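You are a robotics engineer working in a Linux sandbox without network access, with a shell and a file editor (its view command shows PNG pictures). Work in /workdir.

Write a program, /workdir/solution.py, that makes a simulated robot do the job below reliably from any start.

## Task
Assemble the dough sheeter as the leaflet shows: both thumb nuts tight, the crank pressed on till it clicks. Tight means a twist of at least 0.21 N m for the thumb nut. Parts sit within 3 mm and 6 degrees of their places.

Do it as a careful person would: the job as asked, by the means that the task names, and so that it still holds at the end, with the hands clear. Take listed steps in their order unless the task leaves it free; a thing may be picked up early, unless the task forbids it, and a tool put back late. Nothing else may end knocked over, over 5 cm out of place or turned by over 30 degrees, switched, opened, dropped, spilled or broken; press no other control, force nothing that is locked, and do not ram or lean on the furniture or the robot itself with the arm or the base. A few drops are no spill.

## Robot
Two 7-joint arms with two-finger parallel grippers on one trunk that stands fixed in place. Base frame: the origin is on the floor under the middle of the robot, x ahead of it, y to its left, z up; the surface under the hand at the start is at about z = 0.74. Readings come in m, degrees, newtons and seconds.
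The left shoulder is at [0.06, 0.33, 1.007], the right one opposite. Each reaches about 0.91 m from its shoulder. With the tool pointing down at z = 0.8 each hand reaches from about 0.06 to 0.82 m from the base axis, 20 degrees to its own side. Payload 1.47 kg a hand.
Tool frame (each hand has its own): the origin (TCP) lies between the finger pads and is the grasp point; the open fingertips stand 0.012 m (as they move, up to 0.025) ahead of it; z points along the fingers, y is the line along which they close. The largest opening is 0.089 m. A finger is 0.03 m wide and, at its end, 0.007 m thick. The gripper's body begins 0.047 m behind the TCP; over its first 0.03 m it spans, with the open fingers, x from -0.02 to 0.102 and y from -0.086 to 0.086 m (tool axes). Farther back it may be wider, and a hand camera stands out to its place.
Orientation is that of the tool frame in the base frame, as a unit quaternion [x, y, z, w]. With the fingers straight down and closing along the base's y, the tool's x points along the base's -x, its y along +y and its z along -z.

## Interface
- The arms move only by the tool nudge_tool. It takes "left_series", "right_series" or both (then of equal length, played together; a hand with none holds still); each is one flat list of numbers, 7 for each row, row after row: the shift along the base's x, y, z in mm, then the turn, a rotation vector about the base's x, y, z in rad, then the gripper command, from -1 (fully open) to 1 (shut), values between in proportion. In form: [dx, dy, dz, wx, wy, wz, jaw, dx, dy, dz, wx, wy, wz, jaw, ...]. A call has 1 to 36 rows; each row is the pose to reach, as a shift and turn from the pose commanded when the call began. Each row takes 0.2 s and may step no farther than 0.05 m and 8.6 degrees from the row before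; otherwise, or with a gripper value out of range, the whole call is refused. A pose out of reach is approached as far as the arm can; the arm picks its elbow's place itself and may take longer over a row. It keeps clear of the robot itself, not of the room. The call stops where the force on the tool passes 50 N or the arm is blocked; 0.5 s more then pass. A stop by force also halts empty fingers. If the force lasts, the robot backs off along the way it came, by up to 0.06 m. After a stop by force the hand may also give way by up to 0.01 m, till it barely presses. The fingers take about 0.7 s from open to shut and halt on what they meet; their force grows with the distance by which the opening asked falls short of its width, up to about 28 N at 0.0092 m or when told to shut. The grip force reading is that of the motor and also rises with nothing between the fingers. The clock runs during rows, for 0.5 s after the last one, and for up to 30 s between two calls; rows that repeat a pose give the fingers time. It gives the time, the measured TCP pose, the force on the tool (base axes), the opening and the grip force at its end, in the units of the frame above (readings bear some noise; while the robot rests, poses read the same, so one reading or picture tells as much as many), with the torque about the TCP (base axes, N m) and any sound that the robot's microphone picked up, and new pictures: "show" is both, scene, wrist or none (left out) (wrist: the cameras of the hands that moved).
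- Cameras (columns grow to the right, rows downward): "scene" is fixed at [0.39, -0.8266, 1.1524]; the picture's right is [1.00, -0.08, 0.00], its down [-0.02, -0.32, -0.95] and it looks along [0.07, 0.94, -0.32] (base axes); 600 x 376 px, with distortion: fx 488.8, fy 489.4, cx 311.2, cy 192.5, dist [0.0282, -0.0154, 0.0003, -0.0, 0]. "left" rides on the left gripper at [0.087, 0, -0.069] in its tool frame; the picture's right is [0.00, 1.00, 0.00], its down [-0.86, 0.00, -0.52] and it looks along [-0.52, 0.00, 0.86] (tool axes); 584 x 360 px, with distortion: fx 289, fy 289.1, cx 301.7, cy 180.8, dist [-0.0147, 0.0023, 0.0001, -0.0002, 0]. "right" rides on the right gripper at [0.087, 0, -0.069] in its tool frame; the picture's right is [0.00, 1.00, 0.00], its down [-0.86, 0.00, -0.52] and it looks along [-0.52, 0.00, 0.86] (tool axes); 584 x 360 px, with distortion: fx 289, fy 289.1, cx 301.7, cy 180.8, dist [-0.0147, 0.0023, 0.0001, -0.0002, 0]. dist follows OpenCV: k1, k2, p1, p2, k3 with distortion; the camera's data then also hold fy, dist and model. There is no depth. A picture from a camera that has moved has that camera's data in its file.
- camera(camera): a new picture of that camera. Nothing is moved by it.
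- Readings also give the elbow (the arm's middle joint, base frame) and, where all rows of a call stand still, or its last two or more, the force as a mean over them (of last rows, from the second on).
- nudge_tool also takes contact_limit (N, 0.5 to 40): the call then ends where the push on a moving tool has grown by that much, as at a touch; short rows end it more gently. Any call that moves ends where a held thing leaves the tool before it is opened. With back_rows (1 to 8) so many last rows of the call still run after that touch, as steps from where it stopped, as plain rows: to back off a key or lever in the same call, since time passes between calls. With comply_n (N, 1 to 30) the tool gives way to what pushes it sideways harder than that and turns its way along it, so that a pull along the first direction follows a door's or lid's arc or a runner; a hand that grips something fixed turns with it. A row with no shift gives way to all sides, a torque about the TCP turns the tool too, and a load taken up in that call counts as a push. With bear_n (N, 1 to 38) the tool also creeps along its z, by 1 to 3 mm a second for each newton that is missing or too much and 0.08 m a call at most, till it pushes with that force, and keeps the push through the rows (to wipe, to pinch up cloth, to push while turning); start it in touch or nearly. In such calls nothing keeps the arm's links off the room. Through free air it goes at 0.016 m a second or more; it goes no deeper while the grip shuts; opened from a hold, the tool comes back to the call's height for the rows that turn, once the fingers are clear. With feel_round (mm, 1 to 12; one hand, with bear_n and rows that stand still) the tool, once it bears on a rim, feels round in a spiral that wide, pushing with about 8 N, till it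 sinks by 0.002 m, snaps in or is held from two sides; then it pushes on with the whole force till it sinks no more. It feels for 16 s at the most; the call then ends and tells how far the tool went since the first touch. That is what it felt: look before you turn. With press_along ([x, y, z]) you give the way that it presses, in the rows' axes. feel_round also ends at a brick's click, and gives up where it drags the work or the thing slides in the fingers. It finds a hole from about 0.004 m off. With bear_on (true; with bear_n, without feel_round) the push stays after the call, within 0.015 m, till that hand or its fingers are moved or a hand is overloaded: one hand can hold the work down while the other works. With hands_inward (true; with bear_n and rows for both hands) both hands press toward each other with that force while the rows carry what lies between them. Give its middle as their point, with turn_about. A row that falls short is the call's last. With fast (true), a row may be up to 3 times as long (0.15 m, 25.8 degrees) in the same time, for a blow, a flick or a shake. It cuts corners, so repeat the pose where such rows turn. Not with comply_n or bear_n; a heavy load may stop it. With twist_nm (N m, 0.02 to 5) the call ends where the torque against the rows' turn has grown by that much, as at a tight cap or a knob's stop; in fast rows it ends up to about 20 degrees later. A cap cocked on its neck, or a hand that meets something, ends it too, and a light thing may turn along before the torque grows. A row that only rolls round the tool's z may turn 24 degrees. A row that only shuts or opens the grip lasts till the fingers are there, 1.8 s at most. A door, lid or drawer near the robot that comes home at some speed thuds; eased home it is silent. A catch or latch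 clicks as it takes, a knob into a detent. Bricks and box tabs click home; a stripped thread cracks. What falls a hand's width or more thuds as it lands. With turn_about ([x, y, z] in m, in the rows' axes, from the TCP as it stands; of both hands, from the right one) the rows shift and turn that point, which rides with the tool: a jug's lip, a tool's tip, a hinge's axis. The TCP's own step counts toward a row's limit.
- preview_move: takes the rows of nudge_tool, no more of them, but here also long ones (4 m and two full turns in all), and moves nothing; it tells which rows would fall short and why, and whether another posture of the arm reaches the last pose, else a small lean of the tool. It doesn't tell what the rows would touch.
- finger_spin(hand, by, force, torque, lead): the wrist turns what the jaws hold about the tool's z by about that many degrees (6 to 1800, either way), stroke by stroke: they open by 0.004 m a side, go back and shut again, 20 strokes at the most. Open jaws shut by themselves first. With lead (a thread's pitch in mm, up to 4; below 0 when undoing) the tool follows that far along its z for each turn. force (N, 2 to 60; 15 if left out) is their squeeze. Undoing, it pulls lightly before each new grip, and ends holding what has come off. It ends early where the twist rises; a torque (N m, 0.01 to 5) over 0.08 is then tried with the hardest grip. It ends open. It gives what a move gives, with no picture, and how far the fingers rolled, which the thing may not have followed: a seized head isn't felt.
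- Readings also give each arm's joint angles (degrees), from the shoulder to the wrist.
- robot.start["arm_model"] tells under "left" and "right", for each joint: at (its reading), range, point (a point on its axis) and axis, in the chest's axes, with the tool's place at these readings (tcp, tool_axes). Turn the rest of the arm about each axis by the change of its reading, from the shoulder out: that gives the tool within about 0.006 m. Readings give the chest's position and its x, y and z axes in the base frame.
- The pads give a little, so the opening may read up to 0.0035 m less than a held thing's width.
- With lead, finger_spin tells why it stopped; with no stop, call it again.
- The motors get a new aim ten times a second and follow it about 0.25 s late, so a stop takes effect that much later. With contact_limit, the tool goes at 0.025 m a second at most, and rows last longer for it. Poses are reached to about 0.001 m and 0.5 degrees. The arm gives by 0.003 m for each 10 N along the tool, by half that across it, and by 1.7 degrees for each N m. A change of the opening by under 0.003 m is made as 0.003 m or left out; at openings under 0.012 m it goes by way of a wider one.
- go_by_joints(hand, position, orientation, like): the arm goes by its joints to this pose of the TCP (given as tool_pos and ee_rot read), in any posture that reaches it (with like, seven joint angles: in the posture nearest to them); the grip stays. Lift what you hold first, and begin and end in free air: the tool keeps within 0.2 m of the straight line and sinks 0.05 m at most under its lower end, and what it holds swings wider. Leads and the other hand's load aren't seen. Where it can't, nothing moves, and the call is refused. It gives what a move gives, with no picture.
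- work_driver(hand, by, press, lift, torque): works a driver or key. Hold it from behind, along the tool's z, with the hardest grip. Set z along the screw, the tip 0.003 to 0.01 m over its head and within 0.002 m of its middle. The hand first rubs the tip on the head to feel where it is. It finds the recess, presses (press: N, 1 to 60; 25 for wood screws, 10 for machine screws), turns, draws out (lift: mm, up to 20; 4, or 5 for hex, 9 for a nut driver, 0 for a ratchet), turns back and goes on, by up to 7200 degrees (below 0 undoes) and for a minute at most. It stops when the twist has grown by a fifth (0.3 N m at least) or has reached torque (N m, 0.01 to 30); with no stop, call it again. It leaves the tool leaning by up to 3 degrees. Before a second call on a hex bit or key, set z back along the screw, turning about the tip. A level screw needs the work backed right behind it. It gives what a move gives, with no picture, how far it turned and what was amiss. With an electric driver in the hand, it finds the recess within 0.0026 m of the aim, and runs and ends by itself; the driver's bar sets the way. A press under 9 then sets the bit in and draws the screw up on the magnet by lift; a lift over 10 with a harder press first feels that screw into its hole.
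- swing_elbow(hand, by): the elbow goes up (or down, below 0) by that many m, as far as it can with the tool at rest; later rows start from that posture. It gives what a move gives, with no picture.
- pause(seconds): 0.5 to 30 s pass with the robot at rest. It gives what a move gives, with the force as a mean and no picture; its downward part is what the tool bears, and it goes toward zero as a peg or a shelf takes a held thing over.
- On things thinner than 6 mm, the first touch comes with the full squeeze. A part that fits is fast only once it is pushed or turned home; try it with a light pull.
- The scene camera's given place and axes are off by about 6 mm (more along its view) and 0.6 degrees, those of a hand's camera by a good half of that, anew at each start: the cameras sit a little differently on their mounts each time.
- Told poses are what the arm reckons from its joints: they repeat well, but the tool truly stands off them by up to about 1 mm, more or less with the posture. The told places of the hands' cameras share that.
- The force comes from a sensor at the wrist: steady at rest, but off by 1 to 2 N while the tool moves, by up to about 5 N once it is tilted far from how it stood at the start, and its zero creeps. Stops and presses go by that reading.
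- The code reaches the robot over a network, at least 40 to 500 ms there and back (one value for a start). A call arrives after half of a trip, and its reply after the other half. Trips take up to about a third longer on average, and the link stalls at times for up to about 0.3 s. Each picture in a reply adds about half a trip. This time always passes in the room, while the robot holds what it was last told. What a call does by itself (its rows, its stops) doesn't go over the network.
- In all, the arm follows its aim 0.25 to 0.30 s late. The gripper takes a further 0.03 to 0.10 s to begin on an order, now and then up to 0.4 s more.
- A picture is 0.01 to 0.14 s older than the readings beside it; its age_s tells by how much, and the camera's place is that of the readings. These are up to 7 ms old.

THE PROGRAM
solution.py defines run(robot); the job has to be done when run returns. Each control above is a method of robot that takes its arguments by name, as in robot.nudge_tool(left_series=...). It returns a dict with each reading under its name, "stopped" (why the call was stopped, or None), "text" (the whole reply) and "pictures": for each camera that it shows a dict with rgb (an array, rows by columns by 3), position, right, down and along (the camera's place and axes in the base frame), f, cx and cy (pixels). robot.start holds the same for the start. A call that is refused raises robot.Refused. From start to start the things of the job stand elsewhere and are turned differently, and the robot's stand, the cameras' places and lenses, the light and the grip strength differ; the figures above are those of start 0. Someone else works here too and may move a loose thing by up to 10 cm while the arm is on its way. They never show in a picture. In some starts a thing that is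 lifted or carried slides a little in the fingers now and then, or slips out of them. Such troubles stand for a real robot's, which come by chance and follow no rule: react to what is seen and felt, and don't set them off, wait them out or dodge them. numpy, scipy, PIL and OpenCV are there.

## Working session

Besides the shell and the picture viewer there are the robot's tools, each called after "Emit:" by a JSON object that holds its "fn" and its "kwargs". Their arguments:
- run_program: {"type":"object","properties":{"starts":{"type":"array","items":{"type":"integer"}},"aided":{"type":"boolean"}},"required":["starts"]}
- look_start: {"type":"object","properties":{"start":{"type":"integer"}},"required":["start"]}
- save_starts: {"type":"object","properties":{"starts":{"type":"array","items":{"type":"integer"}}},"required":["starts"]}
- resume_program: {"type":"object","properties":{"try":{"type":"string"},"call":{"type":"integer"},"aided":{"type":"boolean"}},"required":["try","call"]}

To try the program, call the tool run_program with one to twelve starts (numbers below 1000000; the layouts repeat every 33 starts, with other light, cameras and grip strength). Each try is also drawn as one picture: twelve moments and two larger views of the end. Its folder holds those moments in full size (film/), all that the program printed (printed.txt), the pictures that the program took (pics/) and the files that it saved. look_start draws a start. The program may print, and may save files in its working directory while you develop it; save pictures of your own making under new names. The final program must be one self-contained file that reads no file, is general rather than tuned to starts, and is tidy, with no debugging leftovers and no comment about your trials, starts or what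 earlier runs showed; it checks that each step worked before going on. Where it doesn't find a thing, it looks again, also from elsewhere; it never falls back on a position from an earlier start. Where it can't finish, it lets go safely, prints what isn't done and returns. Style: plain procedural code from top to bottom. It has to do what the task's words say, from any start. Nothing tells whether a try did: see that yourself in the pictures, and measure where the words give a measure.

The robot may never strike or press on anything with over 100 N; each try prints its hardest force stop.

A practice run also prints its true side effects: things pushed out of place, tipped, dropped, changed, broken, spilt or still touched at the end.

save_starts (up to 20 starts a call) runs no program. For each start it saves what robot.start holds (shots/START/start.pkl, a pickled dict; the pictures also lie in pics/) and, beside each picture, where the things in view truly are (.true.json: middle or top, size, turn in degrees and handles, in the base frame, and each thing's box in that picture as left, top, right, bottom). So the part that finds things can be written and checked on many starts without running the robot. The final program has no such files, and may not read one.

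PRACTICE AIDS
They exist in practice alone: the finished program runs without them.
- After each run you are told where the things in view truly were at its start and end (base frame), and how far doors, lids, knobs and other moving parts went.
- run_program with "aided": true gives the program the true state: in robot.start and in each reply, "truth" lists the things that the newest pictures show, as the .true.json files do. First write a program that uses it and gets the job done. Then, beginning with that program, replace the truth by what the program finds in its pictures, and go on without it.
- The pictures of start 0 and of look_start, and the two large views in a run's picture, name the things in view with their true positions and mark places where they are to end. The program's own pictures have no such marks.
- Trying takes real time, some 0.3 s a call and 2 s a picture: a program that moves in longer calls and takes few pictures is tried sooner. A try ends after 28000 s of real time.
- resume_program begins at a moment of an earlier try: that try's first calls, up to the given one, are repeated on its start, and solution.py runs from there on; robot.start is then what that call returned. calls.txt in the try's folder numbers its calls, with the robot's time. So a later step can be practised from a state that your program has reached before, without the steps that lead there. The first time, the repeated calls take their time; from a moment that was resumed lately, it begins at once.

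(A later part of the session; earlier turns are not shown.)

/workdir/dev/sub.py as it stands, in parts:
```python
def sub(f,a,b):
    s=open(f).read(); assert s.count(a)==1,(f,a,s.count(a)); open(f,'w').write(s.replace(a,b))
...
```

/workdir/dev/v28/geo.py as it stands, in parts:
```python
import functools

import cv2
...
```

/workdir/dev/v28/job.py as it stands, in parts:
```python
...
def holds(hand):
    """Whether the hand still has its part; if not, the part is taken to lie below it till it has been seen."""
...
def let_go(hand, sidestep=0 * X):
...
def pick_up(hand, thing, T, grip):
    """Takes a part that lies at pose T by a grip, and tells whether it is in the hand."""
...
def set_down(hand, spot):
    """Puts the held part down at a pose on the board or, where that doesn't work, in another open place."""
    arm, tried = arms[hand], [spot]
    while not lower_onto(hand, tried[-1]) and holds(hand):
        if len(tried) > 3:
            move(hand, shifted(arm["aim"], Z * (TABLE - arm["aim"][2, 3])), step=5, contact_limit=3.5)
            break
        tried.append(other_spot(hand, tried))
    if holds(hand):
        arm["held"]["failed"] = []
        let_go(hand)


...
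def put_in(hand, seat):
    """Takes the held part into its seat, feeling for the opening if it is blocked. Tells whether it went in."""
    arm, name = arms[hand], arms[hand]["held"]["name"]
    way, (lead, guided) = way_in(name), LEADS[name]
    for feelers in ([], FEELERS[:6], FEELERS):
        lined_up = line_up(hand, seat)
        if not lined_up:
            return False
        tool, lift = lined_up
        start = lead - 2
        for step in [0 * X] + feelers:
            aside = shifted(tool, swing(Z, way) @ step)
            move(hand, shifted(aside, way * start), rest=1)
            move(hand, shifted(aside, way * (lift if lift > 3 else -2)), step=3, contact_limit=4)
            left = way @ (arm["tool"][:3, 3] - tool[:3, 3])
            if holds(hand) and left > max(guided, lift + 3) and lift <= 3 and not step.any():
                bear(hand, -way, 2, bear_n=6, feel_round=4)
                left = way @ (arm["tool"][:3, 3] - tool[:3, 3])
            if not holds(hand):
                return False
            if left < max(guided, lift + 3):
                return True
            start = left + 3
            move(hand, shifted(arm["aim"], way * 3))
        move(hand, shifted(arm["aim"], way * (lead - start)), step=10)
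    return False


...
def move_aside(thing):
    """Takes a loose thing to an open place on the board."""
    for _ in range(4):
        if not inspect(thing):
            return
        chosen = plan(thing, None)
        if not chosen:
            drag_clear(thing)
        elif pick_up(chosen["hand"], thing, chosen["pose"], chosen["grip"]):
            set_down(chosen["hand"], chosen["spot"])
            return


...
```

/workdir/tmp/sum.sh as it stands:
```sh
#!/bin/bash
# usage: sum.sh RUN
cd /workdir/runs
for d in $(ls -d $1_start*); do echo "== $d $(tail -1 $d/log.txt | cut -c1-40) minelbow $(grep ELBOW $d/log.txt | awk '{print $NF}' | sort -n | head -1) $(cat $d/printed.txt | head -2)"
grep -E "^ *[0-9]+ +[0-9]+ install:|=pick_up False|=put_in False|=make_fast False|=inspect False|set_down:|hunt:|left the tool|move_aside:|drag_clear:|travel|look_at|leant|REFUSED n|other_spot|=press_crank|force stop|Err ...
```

```bash
cd /workdir/dev; cat sub.py; python3 - <<'E'
from sub import *
sub('job.py','''    """Puts the held part down at a pose on the board or, where that doesn't work, in another open place."""
''','''    """Puts the held part down at a pose on the board or else in another open place. Tells whether it didn't slip."""
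''')
sub('job.py','''    if holds(hand):
        arm["held"]["failed"] = []
        let_go(hand)
''','''    if not holds(hand):
        return False
    arm["held"]["failed"] = []
    let_go(hand)
    return True
''')
sub('job.py','''        elif pick_up(chosen["hand"], thing, chosen["pose"], chosen["grip"]):
            set_down(chosen["hand"], chosen["spot"])
            return
''','''        elif pick_up(hand := chosen["hand"], thing, chosen["pose"], chosen["grip"]) and set_down(hand, chosen["spot"]):
            return
''')
sub('geo.py','import functools\n','''"""Assembles the dough sheeter in the leaflet's order, with the two hand cameras and the wrists' force sensors.

Each part is found by fitting its shape to pictures, picked up, lined up with its seat by sight, put in by touch and
then looked at in its seat. A part that slips or has been moved is looked for again.
"""
import functools
''')
E
cat dbg.py; ./mk.sh dbg; awk 'length>120' ../solution.py | head
```

```text
def sub(f,a,b):
    s=open(f).read(); assert s.count(a)==1,(f,a,s.count(a)); open(f,'w').write(s.replace(a,b))
def between(f,a,b,new):
    s=open(f).read(); i=s.index(a); j=s.index(b,i) if b else len(s); open(f,'w').write(s[:i]+new+s[j:])
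import pickle, time, traceback
RECORDS=[]; POSTURES=[]; T0=time.time(); NOW=[0,0]; DEPTH=[0]; LAST=['']; TRUTH=[]
np.set_printoptions(suppress=True,linewidth=200)
def fmt(x):
    if isinstance(x,np.ndarray):
        if x.shape==(4,4):
            T=inverse(world['frame'])@x if 'frame' in world and x[2,3]>500 else x
            return f"<{' '.join(f'{v:.1f}' for v in T[:3,3])}|{' '.join(f'{v:.0f}' for v in np.degrees(rotvec(T[:3,:3])))}>"
        return '['+' '.join(f'{v:.1f}' for v in x.ravel()[:8])+']'
    if isinstance(x,(float,np.floating)): return f'{x:.2f}'
    if isinstance(x,dict):
        if 'image' in x: return f"view{x.get('call')}"
        if 'grip' in x: return f"({x['hand']} c{x['cost']:.1f} {fmt(x['grip'])} tool{fmt(x['pose']@x['grip']['pose'])} spot={fmt(x['spot'])})"
        if 'width' in x: return f"grip(w{x['width']:.0f} c{x['cost']:.1f} tip{fmt(apply(x['pose'],Z*fingertip(x['width'])))} z{fmt(x['pose'][:3,2])})"
        if 'name' in x: return f"{x['name']}{fmt(x['pose'])}s{x.get('share',0):.2f}"
        return '{}'
    if isinstance(x,(list,tuple)): return '('+', '.join(fmt(v) for v in x)+')'
    return str(x)
def log(*a):
    with open('log.txt','a') as f: print(f'{NOW[1]:4d} {NOW[0]:4.0f}'+' '*DEPTH[0],*[fmt(x) for x in a],file=f)
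def tw(A,B): t=twist_between(A,B); return np.r_[t[:3],np.degrees(t[3:])]
def brief(r):
    return ' | '.join(l[:170].replace('the force on the tool changed by as much as was asked','TOUCH') for l in r['text'].split('\n')[1:] if not l.startswith(('left','right','chest','head pan'))).replace('; the commanded pose now lies on the row\'s line, as far along as the tool got','').replace('; the commanded pose is now the measured one','')
LIMIT=[2600,1e9]
class Abort(Exception): pass
class Logged:
    def __init__(s,robot): s.r=robot; s.start=robot.start; s.Refused=robot.Refused
    def __getattr__(s,k):
        f=getattr(s.r,k)
        def g(**a):
            NOW[1]+=1
            if NOW[0]>LIMIT[0] or NOW[0]>LIMIT[1]: raise Abort()
            try: r=f(**a)
            except s.Refused as e: log('REFUSED',k,str(e)[:200]); raise
            NOW[0]=r.get('t',NOW[0]); LAST[0]=r['text']
            if r.get('truth'): TRUTH[:]=r['truth']
            if 'left_elbow' in r:
                POSTURES.append((NOW[1],k,*[np.array(r[h+q]) for h in HANDS for q in ('_joint angles','_elbow')]))
                if 'frame' in world and world["wall"]-1000*r['left_elbow'][1]<ELBOW_BULK+8: log('ELBOW',world["wall"]-1000*r['left_elbow'][1])
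            if r.get('stopped') or 'leant' in r['text'] or 'heard' in r['text'] or k=='finger_spin' or 'bear_n' in a:
                hs=[h for h in HANDS if h+'_series' in a or a.get('hand')==h or a.get('contact_limit',0)>21]
                b=brief(r); b='TOUCH' if b.endswith('TOUCH') and 'heard' not in b else b
                log('>>',k if k!='nudge_tool' else '',b,*[x for h in hs for x in (h,'at',1000*np.array(r[h+'_tool_pos'])-world.get('frame',np.eye(4))[:3,3],'F',np.array(r[h+'_force']),'w',1000*r[h+'_grip_width'])])
            return r
        return g
def meta(v): return {k:v[k] for k in ('K','eye','tool','opening','hand','call')}
def truth_gap(name,T):
    c=apply(T,middle_of(name)); ts=[t for t in TRUTH if t['name']==name]
    if not ts or name=='frame': return ''
    t=min(ts,key=lambda t:np.linalg.norm(1000*np.array(t['centre'])-c))
    return f"err{fmt(c-1000*np.array(t['centre']))}t{t['tilt']}"
def trace(name,pre=False,when=None):
    f=globals()[name]
    def g(*a,**k):
        if pre: log(name+':',*a); DEPTH[0]+=1
        try: r=f(*a,**k)
        finally: DEPTH[0]-=pre
        if pre: log('='+name,r)
        elif when is None or when(r): log(name,*a,'->',r)
        return r
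    globals()[name]=g
def instrument():
    G=globals(); old={k:G[k] for k in ('look','refind','search','set_jaws','run')}
    def look(h): v=old['look'](h); v['call']=NOW[1]; return v
    def refind(name,T,scenes,*a):
        r=old['refind'](name,T,scenes,*a); log('refind',name,[s['call'] for s in scenes],tw(T,r[0]),r[1],truth_gap(name,r[0]))
        RECORDS.append(dict(kind='refind',truth=list(TRUTH),name=name,start=T,pose=r[0],share=r[1],args=a,views=[meta(s) for s in scenes],known=[(b[0]['name'],b[1]) for b in scenes[0]['known']],frame=world.get('frame'))); return r
    def search(name,seed,scenes,thorough=False):
        r=old['search'](name,seed,scenes,thorough)
        if thorough: log('search',r,r['flat'],truth_gap(name,r['pose']))
        if scenes: RECORDS.append(dict(kind='search',truth=list(TRUTH),name=name,seed=seed,pose=r['pose'],share=r['share'],thorough=thorough,views=[meta(s) for s in scenes],known=[(b[0]['name'],b[1]) for b in scenes[0]['known']],frame=world.get('frame')))
        return r
    def set_jaws(h,w): r=old['set_jaws'](h,w); log('jaws',h,w,'->',arms[h]['opening'],'F',arms[h]['force']); return r
    def run(robot):
        try: old['run'](Logged(robot))
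        except Abort: log('ABORT'); print('aborted')
        except BaseException: log(traceback.format_exc()); raise
        finally:
            log('END real',time.time()-T0,'cpu',time.process_time(),'MB',__import__('resource').getrusage(0).ru_maxrss//1024)
            pickle.dump(dict(records=RECORDS,postures=POSTURES,things=things,world={k:v for k,v in world.items() if k!='robot'},model=robot.start['arm_model']),open('records.pkl','wb'))
    G.update(look=look,refind=refind,search=search,set_jaws=set_jaws,run=run)
    for n in 'survey follow_frame install inspect hunt pick_up set_down put_in release make_fast bear brace tighten move_aside push_crank_home press_crank make_room drag_clear lift_off'.split(): trace(n,True)
    for n in 'plan line_up choose_goal see_in_seat straighten lose by_joints other_spot plan_drag'.split(): trace(n)
    eb=G['end_brace']
    def end_brace(): log('end_brace',arms['left']['tool'],arms['left']['aim'],arms['left']['force']); eb(); log('parked',arms['left']['tool'],arms['left']['aim'])
    G['end_brace']=end_brace
    fs=G['falls_short']
    def falls_short(h,p):
        r=fs(h,p)
        if r: log('falls_short',h,arms[h]['joints'],p[-1],LAST[0][:260].replace('\n',' | '))
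        return r
    G['falls_short']=falls_short
    trace('travel',when=lambda r:not r); trace('look_at',when=lambda r:r is None)
    fi=G['install']
    def install(n,s): LIMIT[1]=NOW[0]+(650 if n=='thumb nut' else 420); r=fi(n,s); LIMIT[1]=1e9; return r
    G['install']=install
    f=G['find']
    def find(views,names,*a):
        r=f(views,names,*a)
        if names: log('find',names if len(names)<5 else len(names),'->',r if len(r)<5 else len(r))
        return r
    G['find']=find
instrument()
2320 /workdir/solution.py
            return f"<{' '.join(f'{v:.1f}' for v in T[:3,3])}|{' '.join(f'{v:.0f}' for v in np.degrees(rotvec(T[:3,:3])))}>"
        if 'grip' in x: return f"({x['hand']} c{x['cost']:.1f} {fmt(x['grip'])} tool{fmt(x['pose']@x['grip']['pose'])} spot={fmt(x['spot'])})"
        if 'width' in x: return f"grip(w{x['width']:.0f} c{x['cost']:.1f} tip{fmt(apply(x['pose'],Z*fingertip(x['width'])))} z{fmt(x['pose'][:3,2])})"
    return ' | '.join(l[:170].replace('the force on the tool changed by as much as was asked','TOUCH') for l in r['text'].split('\n')[1:] if not l.startswith(('left','right','chest','head pan'))).replace('; the commanded pose now lies on the row\'s line, as far along as the tool got','').replace('; the commanded pose is now the measured one','')
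                if 'frame' in world and world["wall"]-1000*r['left_elbow'][1]<ELBOW_BULK+8: log('ELBOW',world["wall"]-1000*r['left_elbow'][1])
                log('>>',k if k!='nudge_tool' else '',b,*[x for h in hs for x in (h,'at',1000*np.array(r[h+'_tool_pos'])-world.get('frame',np.eye(4))[:3,3],'F',np.array(r[h+'_force']),'w',1000*r[h+'_grip_width'])])
        r=old['refind'](name,T,scenes,*a); log('refind',name,[s['call'] for s in scenes],tw(T,r[0]),r[1],truth_gap(name,r[0]))
        RECORDS.append(dict(kind='refind',truth=list(TRUTH),name=name,start=T,pose=r[0],share=r[1],args=a,views=[meta(s) for s in scenes],known=[(b[0]['name'],b[1]) for b in scenes[0]['known']],frame=world.get('frame'))); return r
        if scenes: RECORDS.append(dict(kind='search',truth=list(TRUTH),name=name,seed=seed,pose=r['pose'],share=r['share'],thorough=thorough,views=[meta(s) for s in scenes],known=[(b[0]['name'],b[1]) for b in scenes[0]['known']],frame=world.get('frame')))
            log('END real',time.time()-T0,'cpu',time.process_time(),'MB',__import__('resource').getrusage(0).ru_maxrss//1024)
```

Emit:
{"fn": "run_program", "kwargs": {"starts": [400,404,408,412,416,420], "aided": true}}

```text
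start 400: the program ran to its end; ended at 1188 s after 742 calls; force stops 0; side effects: none; picture: runs/029_start400/film.png
truly, at the start (base frame, m): bottom bearing middle [0.682, 0.16, 0.751], turned -37.0 degrees; bottom bearing middle [0.363, 0.347, 0.761], turned 54.0 degrees; middle bearing middle [0.469, 0.395, 0.751], turned -71.0 degrees; middle bearing middle [0.41, 0.241, 0.772], turned -104.0 degrees; top bearing middle [0.353, 0.001, 0.765], turned 65.0 degrees; top bearing middle [0.457, 0.127, 0.765], turned -16.0 degrees; white roller middle [0.544, 0.21, 0.779], turned 0.0 degrees; steel roller middle [0.614, 0.199, 0.779], turned 0.0 degrees; feed plate middle [0.525, -0.41, 0.772], turned -90.0 degrees; feed plate middle [0.412, -0.458, 0.77], turned 2.0 degrees; top bridge middle [0.618, -0.37, 0.77], turned -90.0 degrees; flour duster middle [0.392, -0.175, 0.78], turned 136.0 degrees; thumb nut middle [0.388, 0.056, 0.76], turned -74.0 degrees; thumb nut middle [0.391, 0.116, 0.76], turned 45.0 degrees; crank handle middle [0.403, -0.255, 0.763], turned 0.0 degrees; sheeter frame middle [0.525, -0.07, 0.825], turned -90.0 degrees
truly, at the end (base frame, m): bottom bearing middle [0.525, -0.155, 0.801], turned 90.0 degrees; bottom bearing middle [0.525, 0.015, 0.801], turned -90.0 degrees; middle bearing middle [0.517, 0.21, 0.772], turned 90.0 degrees; middle bearing middle [0.525, -0.155, 0.83], turned -90.0 degrees; top bearing middle [0.353, 0.001, 0.765], turned 65.0 degrees; top bearing middle [0.457, 0.127, 0.765], turned -16.0 degrees; white roller middle [0.525, -0.07, 0.81], turned 0.0 degrees; steel roller middle [0.614, 0.199, 0.779], turned 0.0 degrees; feed plate middle [0.525, -0.41, 0.772], turned -90.0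 degrees; feed plate middle [0.412, -0.458, 0.77], turned 2.0 degrees; top bridge middle [0.618, -0.37, 0.77], turned -90.0 degrees; flour duster middle [0.392, -0.175, 0.78], turned 136.0 degrees; thumb nut middle [0.388, 0.056, 0.76], turned -74.0 degrees; thumb nut middle [0.391, 0.116, 0.76], turned 45.0 degrees; crank handle middle [0.403, -0.255, 0.763], turned 0.0 degrees; sheeter frame middle [0.525, -0.07, 0.825], turned -90.0 degrees
aborted

start 404: the program ran to its end; ended at 1540 s after 666 calls; force stops 0; side effects: none; picture: runs/029_start404/film.png
truly, at the start (base frame, m): bottom bearing middle [0.345, 0.155, 0.761], turned -81.0 degrees; bottom bearing middle [0.282, 0.368, 0.756], turned -130.0 degrees; middle bearing middle [0.35, 0.469, 0.766], turned -146.0 degrees; middle bearing middle [0.351, 0.243, 0.772], turned -149.0 degrees; top bearing middle [0.62, 0.313, 0.753], turned -176.0 degrees; top bearing middle [0.365, 0.401, 0.765], turned -63.0 degrees; white roller middle [0.494, 0.31, 0.779], turned 0.0 degrees; steel roller middle [0.564, 0.299, 0.779], turned 0.0 degrees; feed plate middle [0.461, -0.407, 0.765], turned -89.0 degrees; feed plate middle [0.368, -0.375, 0.771], turned -82.0 degrees; top bridge middle [0.568, -0.27, 0.77], turned -90.0 degrees; flour duster middle [0.624, -0.116, 0.768], turned -108.0 degrees; thumb nut middle [0.602, 0.11, 0.76], turned 33.0 degrees; thumb nut middle [0.391, 0.295, 0.76], turned 106.0 degrees; crank handle middle [0.353, -0.155, 0.763], turned 0.0 degrees; sheeter frame middle [0.475, 0.03, 0.825], turned -90.0 degrees
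truly, at the end (base frame, m): bottom bearing middle [0.475, -0.055, 0.801], turned 90.0 degrees; middle bearing middle [0.475, 0.116, 0.83], turned -90.0 degrees; middle bearing middle [0.475, -0.055, 0.83], turned -90.0 degrees; top bearing middle [0.475, -0.055, 0.863], turned 90.0 degrees; top bearing middle [0.475, 0.116, 0.863], turned -90.0 degrees; white roller middle [0.475, 0.029, 0.81], turned -180.0 degrees; steel roller middle [0.476, 0.02, 0.85], turned 180.0 degrees; feed plate middle [0.415, 0.03, 0.826], turned -90.0 degrees; feed plate middle [0.534, 0.03, 0.826], turned -90.0 degrees; top bridge middle [0.475, 0.03, 0.886], turned -90.0 degrees; flour duster middle [0.476, 0.031, 0.912], turned 177.0 degrees; thumb nut middle [0.495, 0.115, 0.892], turned 158.0 degrees; thumb nut middle [0.454, -0.055, 0.892], turned -29.0 degrees; crank handle middle [0.472, -0.11, 0.822], turned 180.0 degrees

start 408: the program ran to its end; ended at 1569 s after 765 calls; force stops 0; side effects: none; picture: runs/029_start408/film.png
truly, at the start (base frame, m): bottom bearing middle [0.317, 0.448, 0.761], turned -176.0 degrees; bottom bearing middle [0.234, 0.31, 0.757], turned -124.0 degrees; middle bearing middle [0.267, 0.434, 0.772], turned -115.0 degrees; middle bearing middle [0.383, 0.29, 0.772], turned 102.0 degrees; top bearing middle [0.405, 0.457, 0.759], turned 32.0 degrees; top bearing middle [0.304, 0.154, 0.765], turned 37.0 degrees; white roller middle [0.444, 0.31, 0.779], turned 0.0 degrees; steel roller middle [0.514, 0.299, 0.779], turned 0.0 degrees; feed plate middle [0.425, -0.31, 0.772], turned -90.0 degrees; feed plate middle [0.285, -0.383, 0.77], turned -162.0 degrees; top bridge middle [0.518, -0.27, 0.77], turned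 -90.0 degrees; flour duster middle [0.288, 0.023, 0.78], turned 170.0 degrees; thumb nut middle [0.251, 0.112, 0.76], turned 180.0 degrees; thumb nut middle [0.461, -0.133, 0.76], turned 127.0 degrees; crank handle middle [0.303, -0.155, 0.763], turned 0.0 degrees; sheeter frame middle [0.425, 0.03, 0.825], turned -90.0 degrees
truly, at the end (base frame, m): bottom bearing middle [0.425, -0.055, 0.801], turned -91.0 degrees; middle bearing middle [0.425, 0.115, 0.83], turned -90.0 degrees; middle bearing middle [0.425, -0.055, 0.83], turned 90.0 degrees; top bearing middle [0.425, 0.115, 0.863], turned 90.0 degrees; top bearing middle [0.425, -0.055, 0.863], turned -90.0 degrees; white roller middle [0.425, 0.031, 0.81], turned 0.0 degrees; steel roller middle [0.425, 0.02, 0.85], turned 180.0 degrees; feed plate middle [0.484, 0.029, 0.826], turned -90.0 degrees; feed plate middle [0.366, 0.03, 0.826], turned -90.0 degrees; top bridge middle [0.425, 0.03, 0.886], turned -90.0 degrees; flour duster middle [0.425, 0.03, 0.912], turned -27.0 degrees; thumb nut middle [0.404, -0.055, 0.892], turned -60.0 degrees; thumb nut middle [0.446, 0.115, 0.892], turned -66.0 degrees; crank handle middle [0.422, -0.11, 0.822], turned 180.0 degrees

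start 412: the program ran to its end; ended at 1935 s after 836 calls; force stops 0; side effects: none; picture: runs/029_start412/film.png
truly, at the start (base frame, m): bottom bearing middle [0.276, 0.265, 0.751], turned -1.0 degrees; bottom bearing middle [0.356, 0.4, 0.761], turned 43.0 degrees; middle bearing middle [0.348, 0.131, 0.772], turned 99.0 degrees; middle bearing middle [0.645, 0.182, 0.751], turned 167.0 degrees; top bearing middle [0.341, 0.178, 0.765], turned -78.0 degrees; top bearing middle [0.43, 0.317, 0.765], turned -12.0 degrees; white roller middle [0.494, 0.36, 0.779], turned 0.0 degrees; steel roller middle [0.564, 0.349, 0.779], turned 0.0 degrees; feed plate middle [0.475, -0.26, 0.772], turned -90.0 degrees; feed plate middle [0.341, -0.325, 0.771], turned 88.0 degrees; top bridge middle [0.568, -0.22, 0.77], turned -90.0 degrees; flour duster middle [0.641, -0.067, 0.758], turned 94.0 degrees; thumb nut middle [0.283, 0.032, 0.751], turned 97.0 degrees; thumb nut middle [0.506, -0.062, 0.76], turned 48.0 degrees; crank handle middle [0.353, -0.105, 0.763], turned 0.0 degrees; sheeter frame middle [0.475, 0.08, 0.825], turned -90.0 degrees
truly, at the end (base frame, m): bottom bearing middle [0.475, -0.005, 0.801], turned -90.0 degrees; bottom bearing middle [0.475, 0.166, 0.801], turned 90.0 degrees; middle bearing middle [0.475, -0.005, 0.83], turned -90.0 degrees; middle bearing middle [0.475, 0.166, 0.83], turned 90.0 degrees; top bearing middle [0.475, -0.005, 0.863], turned 90.0 degrees; white roller middle [0.475, 0.081, 0.81], turned -180.0 degrees; steel roller middle [0.476, 0.07, 0.85], turned -180.0 degrees; feed plate middle [0.534, 0.08, 0.826], turned -90.0 degrees; feed plate middle [0.415, 0.08, 0.826], turned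 90.0 degrees; top bridge middle [0.475, 0.08, 0.886], turned 90.0 degrees; flour duster middle [0.476, 0.08, 0.912], turned 6.0 degrees; thumb nut middle [0.454, -0.005, 0.892], turned -102.0 degrees; thumb nut middle [0.496, 0.165, 0.892], turned 155.0 degrees; crank handle middle [0.472, -0.06, 0.822], turned 180.0 degrees

start 416: the program ran to its end; ended at 1505 s after 735 calls; force stops 0; side effects: none; picture: runs/029_start416/film.png
truly, at the start (base frame, m): bottom bearing middle [0.518, 0.389, 0.761], turned 25.0 degrees; bottom bearing middle [0.38, -0.053, 0.756], turned -58.0 degrees; middle bearing middle [0.406, 0.3, 0.772], turned 107.0 degrees; middle bearing middle [0.416, 0.107, 0.772], turned 47.0 degrees; top bearing middle [0.365, 0.209, 0.751], turned 145.0 degrees; top bearing middle [0.406, 0.387, 0.765], turned 136.0 degrees; white roller middle [0.594, 0.26, 0.779], turned 0.0 degrees; steel roller middle [0.664, 0.249, 0.779], turned 0.0 degrees; feed plate middle [0.564, -0.409, 0.771], turned 86.0 degrees; feed plate middle [0.436, -0.413, 0.77], turned 101.0 degrees; top bridge middle [0.668, -0.32, 0.77], turned -90.0 degrees; flour duster middle [0.404, 0.036, 0.78], turned -16.0 degrees; thumb nut middle [0.535, 0.19, 0.76], turned -64.0 degrees; thumb nut middle [0.542, 0.281, 0.76], turned 4.0 degrees; crank handle middle [0.453, -0.205, 0.763], turned 0.0 degrees; sheeter frame middle [0.575, -0.02, 0.825], turned -90.0 degrees
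truly, at the end (base frame, m): bottom bearing middle [0.575, 0.065, 0.801], turned 90.0 degrees; bottom bearing middle [0.575, -0.105, 0.801], turned -90.0 degrees; middle bearing middle [0.575, 0.066, 0.83], turned 90.0 degrees; middle bearing middle [0.575, -0.105, 0.83], turned -90.0 degrees; top bearing middle [0.575, -0.105, 0.863], turned 90.0 degrees; white roller middle [0.576, -0.021, 0.81], turned 180.0 degrees; steel roller middle [0.576, -0.03, 0.85], turned -180.0 degrees; feed plate middle [0.634, -0.02, 0.826], turned 90.0 degrees; feed plate middle [0.516, -0.019, 0.826], turned -90.0 degrees; top bridge middle [0.575, -0.02, 0.886], turned -90.0 degrees; flour duster middle [0.575, -0.02, 0.912], turned 122.0 degrees; thumb nut middle [0.595, 0.065, 0.892], turned 10.0 degrees; thumb nut middle [0.554, -0.105, 0.892], turned 34.0 degrees; crank handle middle [0.573, -0.16, 0.822], turned 180.0 degrees

start 420: the program ran to its end; ended at 1774 s after 776 calls; force stops 0; side effects: none; picture: runs/029_start420/film.png
truly, at the start (base frame, m): bottom bearing middle [0.347, 0.416, 0.761], turned 88.0 degrees; bottom bearing middle [0.232, 0.151, 0.756], turned -42.0 degrees; middle bearing middle [0.32, 0.333, 0.772], turned -72.0 degrees; middle bearing middle [0.35, 0.282, 0.772], turned -94.0 degrees; top bearing middle [0.22, 0.429, 0.751], turned -48.0 degrees; top bearing middle [0.22, 0.506, 0.751], turned 35.0 degrees; white roller middle [0.444, 0.41, 0.779], turned 0.0 degrees; steel roller middle [0.514, 0.399, 0.779], turned 0.0 degrees; feed plate middle [0.425, -0.21, 0.772], turned -90.0 degrees; feed plate middle [0.282, -0.149, 0.77], turned 3.0 degrees; top bridge middle [0.518, -0.17, 0.77], turned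 -90.0 degrees; flour duster middle [0.256, 0.049, 0.78], turned 64.0 degrees; thumb nut middle [0.269, 0.203, 0.76], turned 119.0 degrees; thumb nut middle [0.234, 0.262, 0.751], turned 125.0 degrees; crank handle middle [0.303, -0.055, 0.763], turned 0.0 degrees; sheeter frame middle [0.425, 0.13, 0.825], turned -90.0 degrees
truly, at the end (base frame, m): bottom bearing middle [0.424, 0.045, 0.801], turned -90.0 degrees; middle bearing middle [0.424, 0.216, 0.83], turned -90.0 degrees; middle bearing middle [0.425, 0.045, 0.83], turned -90.0 degrees; white roller middle [0.424, 0.13, 0.81], turned -180.0 degrees; steel roller middle [0.425, 0.12, 0.85], turned -180.0 degrees; feed plate middle [0.366, 0.13, 0.826], turned -90.0 degrees; feed plate middle [0.484, 0.131, 0.826], turned 90.0 degrees; top bridge middle [0.424, 0.13, 0.886], turned 90.0 degrees; flour duster middle [0.424, 0.131, 0.912], turned -135.0 degrees; thumb nut middle [0.445, 0.215, 0.892], turned -100.0 degrees; thumb nut middle [0.404, 0.045, 0.892], turned -155.0 degrees; crank handle middle [0.422, -0.01, 0.822], turned -180.0 degrees
```

```bash
cd /workdir; tmp/sum.sh 029 420; awk '/install: middle bearing/{n++} n==2' runs/029_start400/log.txt | cut -c1-230 | head -150
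```

```text
== 029_start400  743 1188 END real 1103.82 cpu 169.69 MB minelbow 123.82 aborted
  bottom bearing: 106:set_down: 142:set_down: 144:SLIP 157:=inspectFalse 157:hunt: 223:set_down:
  middle bearing: 370:=pick_upFalse
  middle bearing: 439:set_down: 460:travel 464:travel 468:travel 468:look_at 468:look_at 472:travel 472:look_at 472:=inspectFalse 476:travel 487:hunt: 493:travel 497:travel 501:travel 501:look_at 505:travel 509:travel 513:travel 513:look_at 517:travel 521:travel 525:travel 525:look_at 529:travel 533:travel 537:travel 537:look_at 541:travel 545:travel 549:travel 549:look_at 553:travel 557:travel 561:travel 561:look_at
== 029_start404  666 1540 END real 1707.80 cpu 219.10 MB minelbow  
== 029_start408  765 1569 END real 1751.57 cpu 237.49 MB minelbow  
  crank handle: 644:=pick_upFalse 662:SLIP 662:travel 662:=put_inFalse 672:=make_fastFalse 686:=pick_upFalse 716:=press_crankTrue
== 029_start412  836 1935 END real 2116.93 cpu 328.70 MB minelbow  
  bottom bearing: 84:=pick_upFalse 95:=inspectFalse 115:set_down: 139:set_down:
  feed plate: 524:SLIP 524:travel 524:=put_inFalse
  top bridge: 597:SLIP 597:=pick_upFalse
== 029_start416  735 1505 END real 1698.56 cpu 235.71 MB minelbow 148.17 
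  thumb nut: 584:=pick_upFalse 597:=inspectFalse
== 029_start420  776 1774 END real 2005.99 cpu 274.86 MB minelbow  
  bottom bearing: 86:=pick_upFalse
  steel roller: 289:=put_inFalse 289:set_down: 291:SLIP 291:travel 305:=pick_upFalse
  top bearing: 424:set_down: 432:SLIP 447:set_down:
 410  765 install: middle bearing <0.0 85.0 78.0|0 0 0>
 410  765  inspect: middle bearing<-56.5 464.2 -1.3|-21 116 -116>s0.59
 425  788   search middle bearing<-56.8 464.8 -1.8|89 16 16>s0.57 True err[0.4 0.4 -0.1]t90
 425  788   refind middle bearing (418, 425) [-0.3 0.7 -0.6 -0.2 0.1 -0.2] 0.56 err[0.3 0.4 -0.2]t90
 425  788  =inspect True
 425  788  plan middle bearing<-56.8 464.8 -1.8|89 16 16>s0.57 <0.0 85.0 78.0|0 0 0> -> (left c8.0 grip(w34 c1.5 tip[0.0 1.2 2.2] z[0.0 0.9 -0.5]) tool<-51.9 451.3 18.1|-130 91 35> spot=<-10.0 280.0 20.0|0 -0 -180>)
 425  788  pick_up: left middle bearing<-56.8 464.8 -1.8|89 16 16>s0.57 <-56.8 464.8 -1.8|-20 116 -117> grip(w34 c1.5 tip[0.0 1.2 2.2] z[0.0 0.9 -0.5])
 435  814   refind middle bearing (435) [-0.5 -0.0 0.3 -0.0 0.1 0.2] 0.54 err[-0.1 0.3 0.2]t90
 438  820   jaws left 0 -> 33.90 F [0.3 -0.4 -0.4]
 438  820   lift_off: left
 439  822   =lift_off True
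 439  822  =pick_up True
 439  822  set_down: left <-10.0 280.0 20.0|0 -0 -180>
 447  834   by_joints left <-10.1 299.3 154.5|91 -91 52> -> None
 450  839   ELBOW 144.72
 451  839   refind middle bearing (451) [-0.2 -0.3 0.1 -0.2 -0.1 -0.2] 0.65 err[0.2 -0.3 0.7]t180
 452  842   ELBOW 142.92
 453  844   ELBOW 136.92
 453  844   >>  TOUCH left at [-8.0 299.0 34.1] F [0.1 0.8 0.3] w 33.90
 454  846   ELBOW 136.92
 454  846   jaws left 42.00 -> 42.00 F [-0.1 0.5 -0.4]
 455  847   ELBOW 136.92
 456  848   ELBOW 133.82
 456  848  =set_down True
 456  848  inspect: middle bearing<-8.9 279.5 20.1|0 0 180>s0.00
 458  850   ELBOW 146.92
 459  851   ELBOW 147.82
 459  851   by_joints left <-10.0 323.7 98.1|91 -91 52> -> None
 460  852   ELBOW 133.02
 460  852   travel left <-17.1 274.8 113.8|46 -173 1> -> False
 462  854   ELBOW 146.92
 463  855   ELBOW 147.02
 463  855   by_joints left <-8.6 324.9 97.5|91 -90 52> -> None
 464  856   ELBOW 131.92
 464  856   travel left <-15.5 272.8 113.8|69 -165 1> -> False
 466  858   ELBOW 145.72
 467  859   ELBOW 145.82
 467  859   by_joints left <-8.4 325.1 97.1|91 -90 52> -> None
 468  860   ELBOW 132.02
 468  860   travel left <-13.6 271.3 113.8|90 -155 1> -> False
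 468  860   look_at left [517.0 209.9 772.7] 190 30 () middle bearing<-8.9 279.5 20.1|0 0 180>s0.00 -> None
 468  860   look_at left [517.0 209.9 772.7] 190 30 () middle bearing<-8.9 279.5 20.1|0 0 180>s0.00 -> None
 470  862   ELBOW 145.92
 471  863   ELBOW 144.92
 471  863   by_joints left <-8.4 325.9 97.0|91 -90 52> -> None
 472  864   ELBOW 132.12
 472  864   travel left <-196.2 428.3 337.3|180 0 0> -> False
 472  864   look_at right [517.0 209.9 772.7] 190 30 () middle bearing<-8.9 279.5 20.1|0 0 180>s0.00 -> None
 472  864   lose middle bearing<-8.9 279.5 20.1|0 0 180>s0.00 -> None
 472  864   find (middle bearing) -> ()
 472  864  =inspect False
 472  864  follow_frame:
 474  866   ELBOW 145.82
 475  867   ELBOW 144.82
 475  867   by_joints left <-7.7 325.5 97.6|91 -90 52> -> None
 476  868   ELBOW 131.92
 476  868   travel left <-196.2 428.3 337.3|180 0 0> -> False
 478  873   ELBOW 131.92
 479  874   ELBOW 131.92
 482  881   ELBOW 131.92
 485  887   ELBOW 131.92
 486  891   ELBOW 131.92
 487  891   refind frame (480, 483, 487) [-0.6 0.5 -0.2 0.1 0.0 -0.0] 0.46 
 487  891   refind frame (480, 483, 487) [-0.0 0.0 -0.2 0.1 0.0 -0.0] 0.46 
 487  891   refind frame (480, 483, 487) [-0.0 -0.0 -0.2 0.1 0.0 -0.0] 0.57 
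 487  891  =follow_frame None
 487  891  hunt: middle bearing
 489  901   ELBOW 131.92
 491  903   ELBOW 146.02
 492  904   ELBOW 146.02
 492  904   by_joints left <-7.6 324.9 97.6|91 -90 52> -> None
 493  905   ELBOW 130.92
 493  905   travel left <-60.7 248.7 221.0|45 -168 2> -> False
 495  906   ELBOW 145.12
 496  908   ELBOW 145.12
 496  908   by_joints left <-7.7 325.6 97.5|91 -90 52> -> None
 497  909   ELBOW 131.02
 497  909   travel left <-51.1 236.2 221.0|67 -161 4> -> False
 499  910   ELBOW 145.02
 500  912   ELBOW 145.12
 500  912   by_joints left <-7.1 326.1 97.7|91 -90 52> -> None
 501  913   ELBOW 129.02
 501  913   travel left <-38.5 226.7 221.0|87 -151 5> -> False
 501  913   look_at left [517.0 209.9 752.5] 330 25 () -> None
 503  915   ELBOW 143.82
 504  916   ELBOW 142.92
 504  916   by_joints left <-7.0 327.1 97.8|91 -90 52> -> None
 505  917   ELBOW 128.92
 505  917   travel left <-60.7 248.7 221.0|45 -168 2> -> False
 507  918   ELBOW 142.92
 508  920   ELBOW 142.92
 508  920   by_joints left <-5.9 326.8 98.3|91 -90 52> -> None
 509  921   ELBOW 128.82
 509  921   travel left <-51.1 236.2 221.0|67 -161 4> -> False
 511  923   ELBOW 142.82
 512  924   ELBOW 143.12
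 512  924   by_joints left <-5.9 327.0 98.1|90 -90 53> -> None
 513  925   ELBOW 128.82
 513  925   travel left <-38.5 226.7 221.0|87 -151 5> -> False
 513  925   look_at left [517.0 209.9 752.5] 330 25 () -> None
 513  925   find (middle bearing) -> ()
 515  927   ELBOW 142.02
 516  928   ELBOW 142.02
 516  928   by_joints left <-6.0 327.2 98.5|91 -90 53> -> None
 517  929   ELBOW 128.92
 517  929   travel left <41.7 189.5 228.2|43 -159 6> -> False
 519  931   ELBOW 144.02
 520  932   ELBOW 142.82
 520  932   by_joints left <-5.5 327.5 98.3|91 -90 53> -> None
 521  933   ELBOW 128.92
 521  933   travel left <45.1 185.1 228.2|63 -152 9> -> False
 523  934   ELBOW 143.02
 524  936   ELBOW 142.92
 524  936   by_joints left <-4.8 327.9 98.2|91 -90 53> -> None
 525  937   ELBOW 132.02
 525  937   travel left <39.6 194.6 228.2|22 -162 3> -> False
 525  937   look_at left [585.2 130.8 752.5] 330 15 -> None
 527  938   ELBOW 145.92
 528  940   ELBOW 145.12
 528  940   by_joints left <-4.4 328.6 98.1|91 -90 53> -> None
 529  941   ELBOW 131.82
 529  941   travel left <45.1 385.1 228.2|63 -152 9> -> False
 531  943   ELBOW 145.92
 532  944   ELBOW 144.82
 532  944   by_joints left <-4.7 327.9 98.4|91 -90 53> -> None
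 533  945   ELBOW 131.92
 533  945   travel left <49.5 381.8 228.2|83 -143 12> -> False
 535  946   ELBOW 145.92
 536  948   ELBOW 145.02
 536  948   by_joints left <-4.4 327.7 98.5|91 -90 53> -> None
 537  949   ELBOW 130.82
 537  949   travel left <54.6 379.7 228.2|102 -132 14> -> False
 537  949   look_at left [585.7 330.8 752.6] 330 15 -> None
 539  950   ELBOW 144.92
 540  952   ELBOW 144.02
 540  952   by_joints left <-4.0 327.6 98.4|91 -90 53> -> None
 541  953   ELBOW 130.92
 541  953   travel left <-124.9 365.1 228.2|63 -152 9> -> False
 543  954   ELBOW 143.72
 544  955   ELBOW 143.92
 544  955   by_joints left <-3.5 327.8 98.7|91 -90 53> -> None
 545  957   ELBOW 130.02
 545  957   travel left <-120.5 361.8 228.2|83 -143 12> -> False
 547  958   ELBOW 143.92
 548  960   ELBOW 143.92
 548  960   by_joints left <-3.1 327.6 98.3|91 -90 53> -> None
 549  961   ELBOW 129.72
 549  961   travel left <-115.4 359.7 228.2|102 -132 14> -> False
 549  961   look_at left [415.7 311.2 752.6] 330 15 -> None
 551  962   ELBOW 142.92
```

```bash
cd /workdir/dev; export OMP_NUM_THREADS=1 OPENBLAS_NUM_THREADS=1; cat q1.py; python3 q1.py 29_400 436 466 left; grep -n "^ *44[0-9]\|^ *45[0-9]" ../runs/029_start400/calls.txt | cut -c1-160; ls ../runs/029_start400/film | head -20
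```

```text
from rec import *
np.set_printoptions(suppress=True,linewidth=200,precision=0)
d=load(sys.argv[1]); prepare(d); h=sys.argv[4]
fr=d['world']['frame']; print(fr[:3,3],d['world']['wall'])
for n,k,jl,el,jr,er in d['postures']:
    if int(sys.argv[2])<=n<=int(sys.argv[3]):
        j,e=(jl,el) if h=='left' else (jr,er)
        t,p,ax,pts=forward(arms[h],j[None])
        print(n,k,j,'elbow',1000*e,'wrist',pts[0,5],'tool',p[0],'z',(100*t[0][:,2]),'x',100*t[0][:,0],'nominal',postures(h,pose(p[0],t[0]))[0][0])
[525. -69. 752.] 548.9237775997984
436 nudge_tool [ -3.  17.  11. 126. -36.  57. -38.] elbow [ 197.  328. 1271.] wrist [ 460.  284. 1043.] tool [480. 367. 799.] z [-17.  47. -87.] x [ 29. -82. -50.] nominal [  7.  17.   0. 127. -33.  55. -40.]
437 nudge_tool [ -7.  20.  12. 128. -40.  53. -35.] elbow [ 210.  338. 1264.] wrist [ 456.  302. 1015.] tool [474. 383. 771.] z [-17.  47. -87.] x [ 29. -82. -50.] nominal [  4.  20.   0. 128. -36.  51. -38.]
438 nudge_tool [ -7.  20.  12. 128. -40.  53. -35.] elbow [ 210.  337. 1264.] wrist [ 456.  302. 1015.] tool [474. 383. 771.] z [-17.  47. -87.] x [ 29. -82. -50.] nominal [  4.  20.   0. 128. -36.  51. -38.]
439 nudge_tool [ -7.  16.  13. 128. -37.  56. -38.] elbow [ 190.  335. 1275.] wrist [ 453.  298. 1044.] tool [474. 381. 800.] z [-17.  47. -87.] x [ 29. -82. -50.] nominal [  5.  16.   0. 129. -34.  54. -41.]
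441 nudge_tool [ -9.   8.  14. 127. -26.  60. -50.] elbow [ 150.  332. 1291.] wrist [ 447.  303. 1105.] tool [477. 371. 858.] z [-16.  37. -91.] x [ 29. -87. -40.] nominal [  4.   7.   0. 127. -25.  59. -52.]
442 nudge_tool [-15.   5.  14. 128.   2.  54. -80.] elbow [ 136.  337. 1295.] wrist [ 441.  339. 1120.] tool [489. 328. 866.] z [-11.  -6. -99.] x [ 22. -97.   3.] nominal [ -1.   5.   0. 128.   4.  54. -81.]
443 nudge_tool [ -20.    8.   15.  127.   32.   56. -109.] elbow [ 151.  350. 1290.] wrist [ 448.  373. 1103.] tool [501. 283. 867.] z [ -6. -48. -88.] x [ 14. -87.  47.] nominal [  -6.    8.    0.  127.   34.   57. -111.]
444 nudge_tool [ -25.   15.   16.  125.   49.   62. -128.] elbow [ 177.  369. 1278.] wrist [ 458.  400. 1068.] tool [509. 252. 863.] z [ -2. -73. -68.] x [  6. -68.  73.] nominal [ -10.   14.    0.  125.   52.   65. -130.]
445 nudge_tool [ -28.   21.   18.  124.   58.   67. -140.] elbow [ 202.  387. 1262.] wrist [ 466.  413. 1032.] tool [516. 229. 857.] z [  0. -86. -50.] x [ -0. -50.  86.] nominal [ -11.   20.    0.  123.   63.   72. -143.]
446 nudge_tool [ -29.   15.   18.  124.   58.   72. -135.] elbow [ 175.  375. 1278.] wrist [ 461.  416. 1077.] tool [516. 230. 907.] z [  0. -86. -50.] x [ -0. -50.  86.] nominal [ -12.   14.    0.  123.   61.   75. -137.]
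447 go_by_joints [ -29.   15.   18.  124.   58.   72. -135.] elbow [ 175.  375. 1278.] wrist [ 461.  416. 1077.] tool [516. 230. 907.] z [  0. -86. -50.] x [ -0. -50.  86.] nominal [ -12.   14.    0.  123.   61.   75. -137.]
448 nudge_tool [ -31.   22.   21.  123.   58.   67. -139.] elbow [ 203.  393. 1260.] wrist [ 468.  415. 1031.] tool [517. 230. 858.] z [ -0. -87. -50.] x [  1. -50.  87.] nominal [ -12.   21.    0.  123.   63.   73. -142.]
449 nudge_tool [ -31.   22.   21.  123.   58.   67. -139.] elbow [ 203.  394. 1260.] wrist [ 468.  415. 1031.] tool [517. 230. 858.] z [ -0. -87. -50.] x [  1. -50.  87.] nominal [ -12.   21.    0.  123.   63.   73. -142.]
450 nudge_tool [ -30.   28.   20.  123.   58.   63. -143.] elbow [ 225.  404. 1243.] wrist [472. 413. 993.] tool [516. 229. 817.] z [ -0. -87. -50.] x [  0. -50.  87.] nominal [ -11.   26.    0.  122.   65.   70. -147.]
452 nudge_tool [ -30.   29.   20.  122.   58.   62. -144.] elbow [ 229.  406. 1240.] wrist [472. 413. 986.] tool [517. 231. 808.] z [  0. -86. -50.] x [  1. -50.  86.] nominal [ -11.   27.    0.  122.   65.   70. -147.]
453 nudge_tool [ -29.   32.   20.  122.   58.   61. -146.] elbow [ 242.  412. 1228.] wrist [475. 411. 965.] tool [518. 230. 787.] z [ -0. -86. -50.] x [  0. -50.  86.] nominal [ -11.   31.    0.  121.   66.   69. -149.]
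454 nudge_tool [ -29.   32.   20.  122.   58.   61. -146.] elbow [ 242.  412. 1228.] wrist [475. 411. 965.] tool [517. 229. 786.] z [ -0. -86. -50.] x [  1. -50.  86.] nominal [ -11.   31.    0.  121.   66.   69. -149.]
455 nudge_tool [ -29.   32.   20.  122.   58.   61. -146.] elbow [ 242.  412. 1228.] wrist [475. 411. 965.] tool [517. 229. 786.] z [ -0. -86. -50.] x [  1. -50.  86.] nominal [ -11.   31.    0.  121.   66.   69. -149.]
456 nudge_tool [ -31.   31.   19.  121.   56.   64. -145.] elbow [ 233.  415. 1234.] wrist [473. 436. 978.] tool [516. 254. 800.] z [ -0. -86. -50.] x [  1. -50.  86.] nominal [ -14.   29.    0.  120.   62.   71. -148.]
458 nudge_tool [ -32.   23.   19.  122.   55.   68. -140.] elbow [ 206.  402. 1256.] wrist [ 468.  438. 1025.] tool [516. 254. 850.] z [ -0. -86. -50.] x [  1. -50.  86.] nominal [ -15.   22.    0.  121.   61.   74. -143.]
459 go_by_joints [ -32.   23.   19.  122.   56.   68. -141.] elbow [ 205.  401. 1257.] wrist [ 467.  437. 1026.] tool [516. 254. 851.] z [  0. -86. -50.] x [ -0. -50.  86.] nominal [ -15.   22.    0.  122.   61.   74. -144.]
460 nudge_tool [ -32.   31.   19.  121.   55.   64. -145.] elbow [ 234.  416. 1233.] wrist [474. 438. 977.] tool [517. 256. 800.] z [ -0. -87. -50.] x [  1. -50.  87.] nominal [ -14.   30.    0.  120.   62.   71. -148.]
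462 nudge_tool [ -32.   23.   19.  122.   55.   68. -140.] elbow [ 206.  402. 1256.] wrist [ 468.  437. 1025.] tool [516. 253. 850.] z [ -0. -86. -50.] x [  1. -50.  86.] nominal [ -14.   22.    0.  122.   61.   74. -143.]
463 go_by_joints [ -32.   24.   19.  122.   55.   69. -140.] elbow [ 207.  402. 1256.] wrist [ 469.  439. 1025.] tool [517. 255. 850.] z [ -0. -86. -50.] x [  1. -50.  86.] nominal [ -15.   23.    0.  121.   60.   74. -143.]
464 nudge_tool [ -32.   31.   19.  121.   55.   64. -145.] elbow [ 234.  417. 1233.] wrist [474. 438. 977.] tool [517. 255. 799.] z [ -0. -87. -50.] x [  0. -50.  87.] nominal [ -14.   30.    0.  120.   62.   71. -148.]
466 nudge_tool [ -32.   24.   19.  122.   55.   68. -140.] elbow [ 207.  403. 1256.] wrist [ 469.  438. 1024.] tool [516. 255. 849.] z [ -0. -86. -50.] x [  1. -50.  86.] nominal [ -15.   23.    0.  121.   60.   74. -143.]
440:440 822.5 s preview_move
441:441 824.1 s nudge_tool
442:442 825.9 s nudge_tool
443:443 827.6 s nudge_tool
444:444 829.8 s nudge_tool
445:445 831.0 s nudge_tool
446:446 832.4 s nudge_tool
447:447 833.5 s go_by_joints
448:448 835.5 s nudge_tool
449:449 836.5 s nudge_tool
450:450 839.4 s nudge_tool
451:451 839.7 s camera
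452:452 841.6 s nudge_tool
453:453 844.1 s nudge_tool
454:454 845.6 s nudge_tool
455:455 846.6 s nudge_tool
456:456 848.0 s nudge_tool
457:457 848.6 s preview_move
458:458 849.8 s nudge_tool
459:459 850.8 s go_by_joints
00_0s.png
01_38s.png
02_78s.png
03_115s.png
04_203s.png
05_280s.png
06_426s.png
07_592s.png
08_771s.png
09_904s.png
10_1058s.png
11_1188s.png
```

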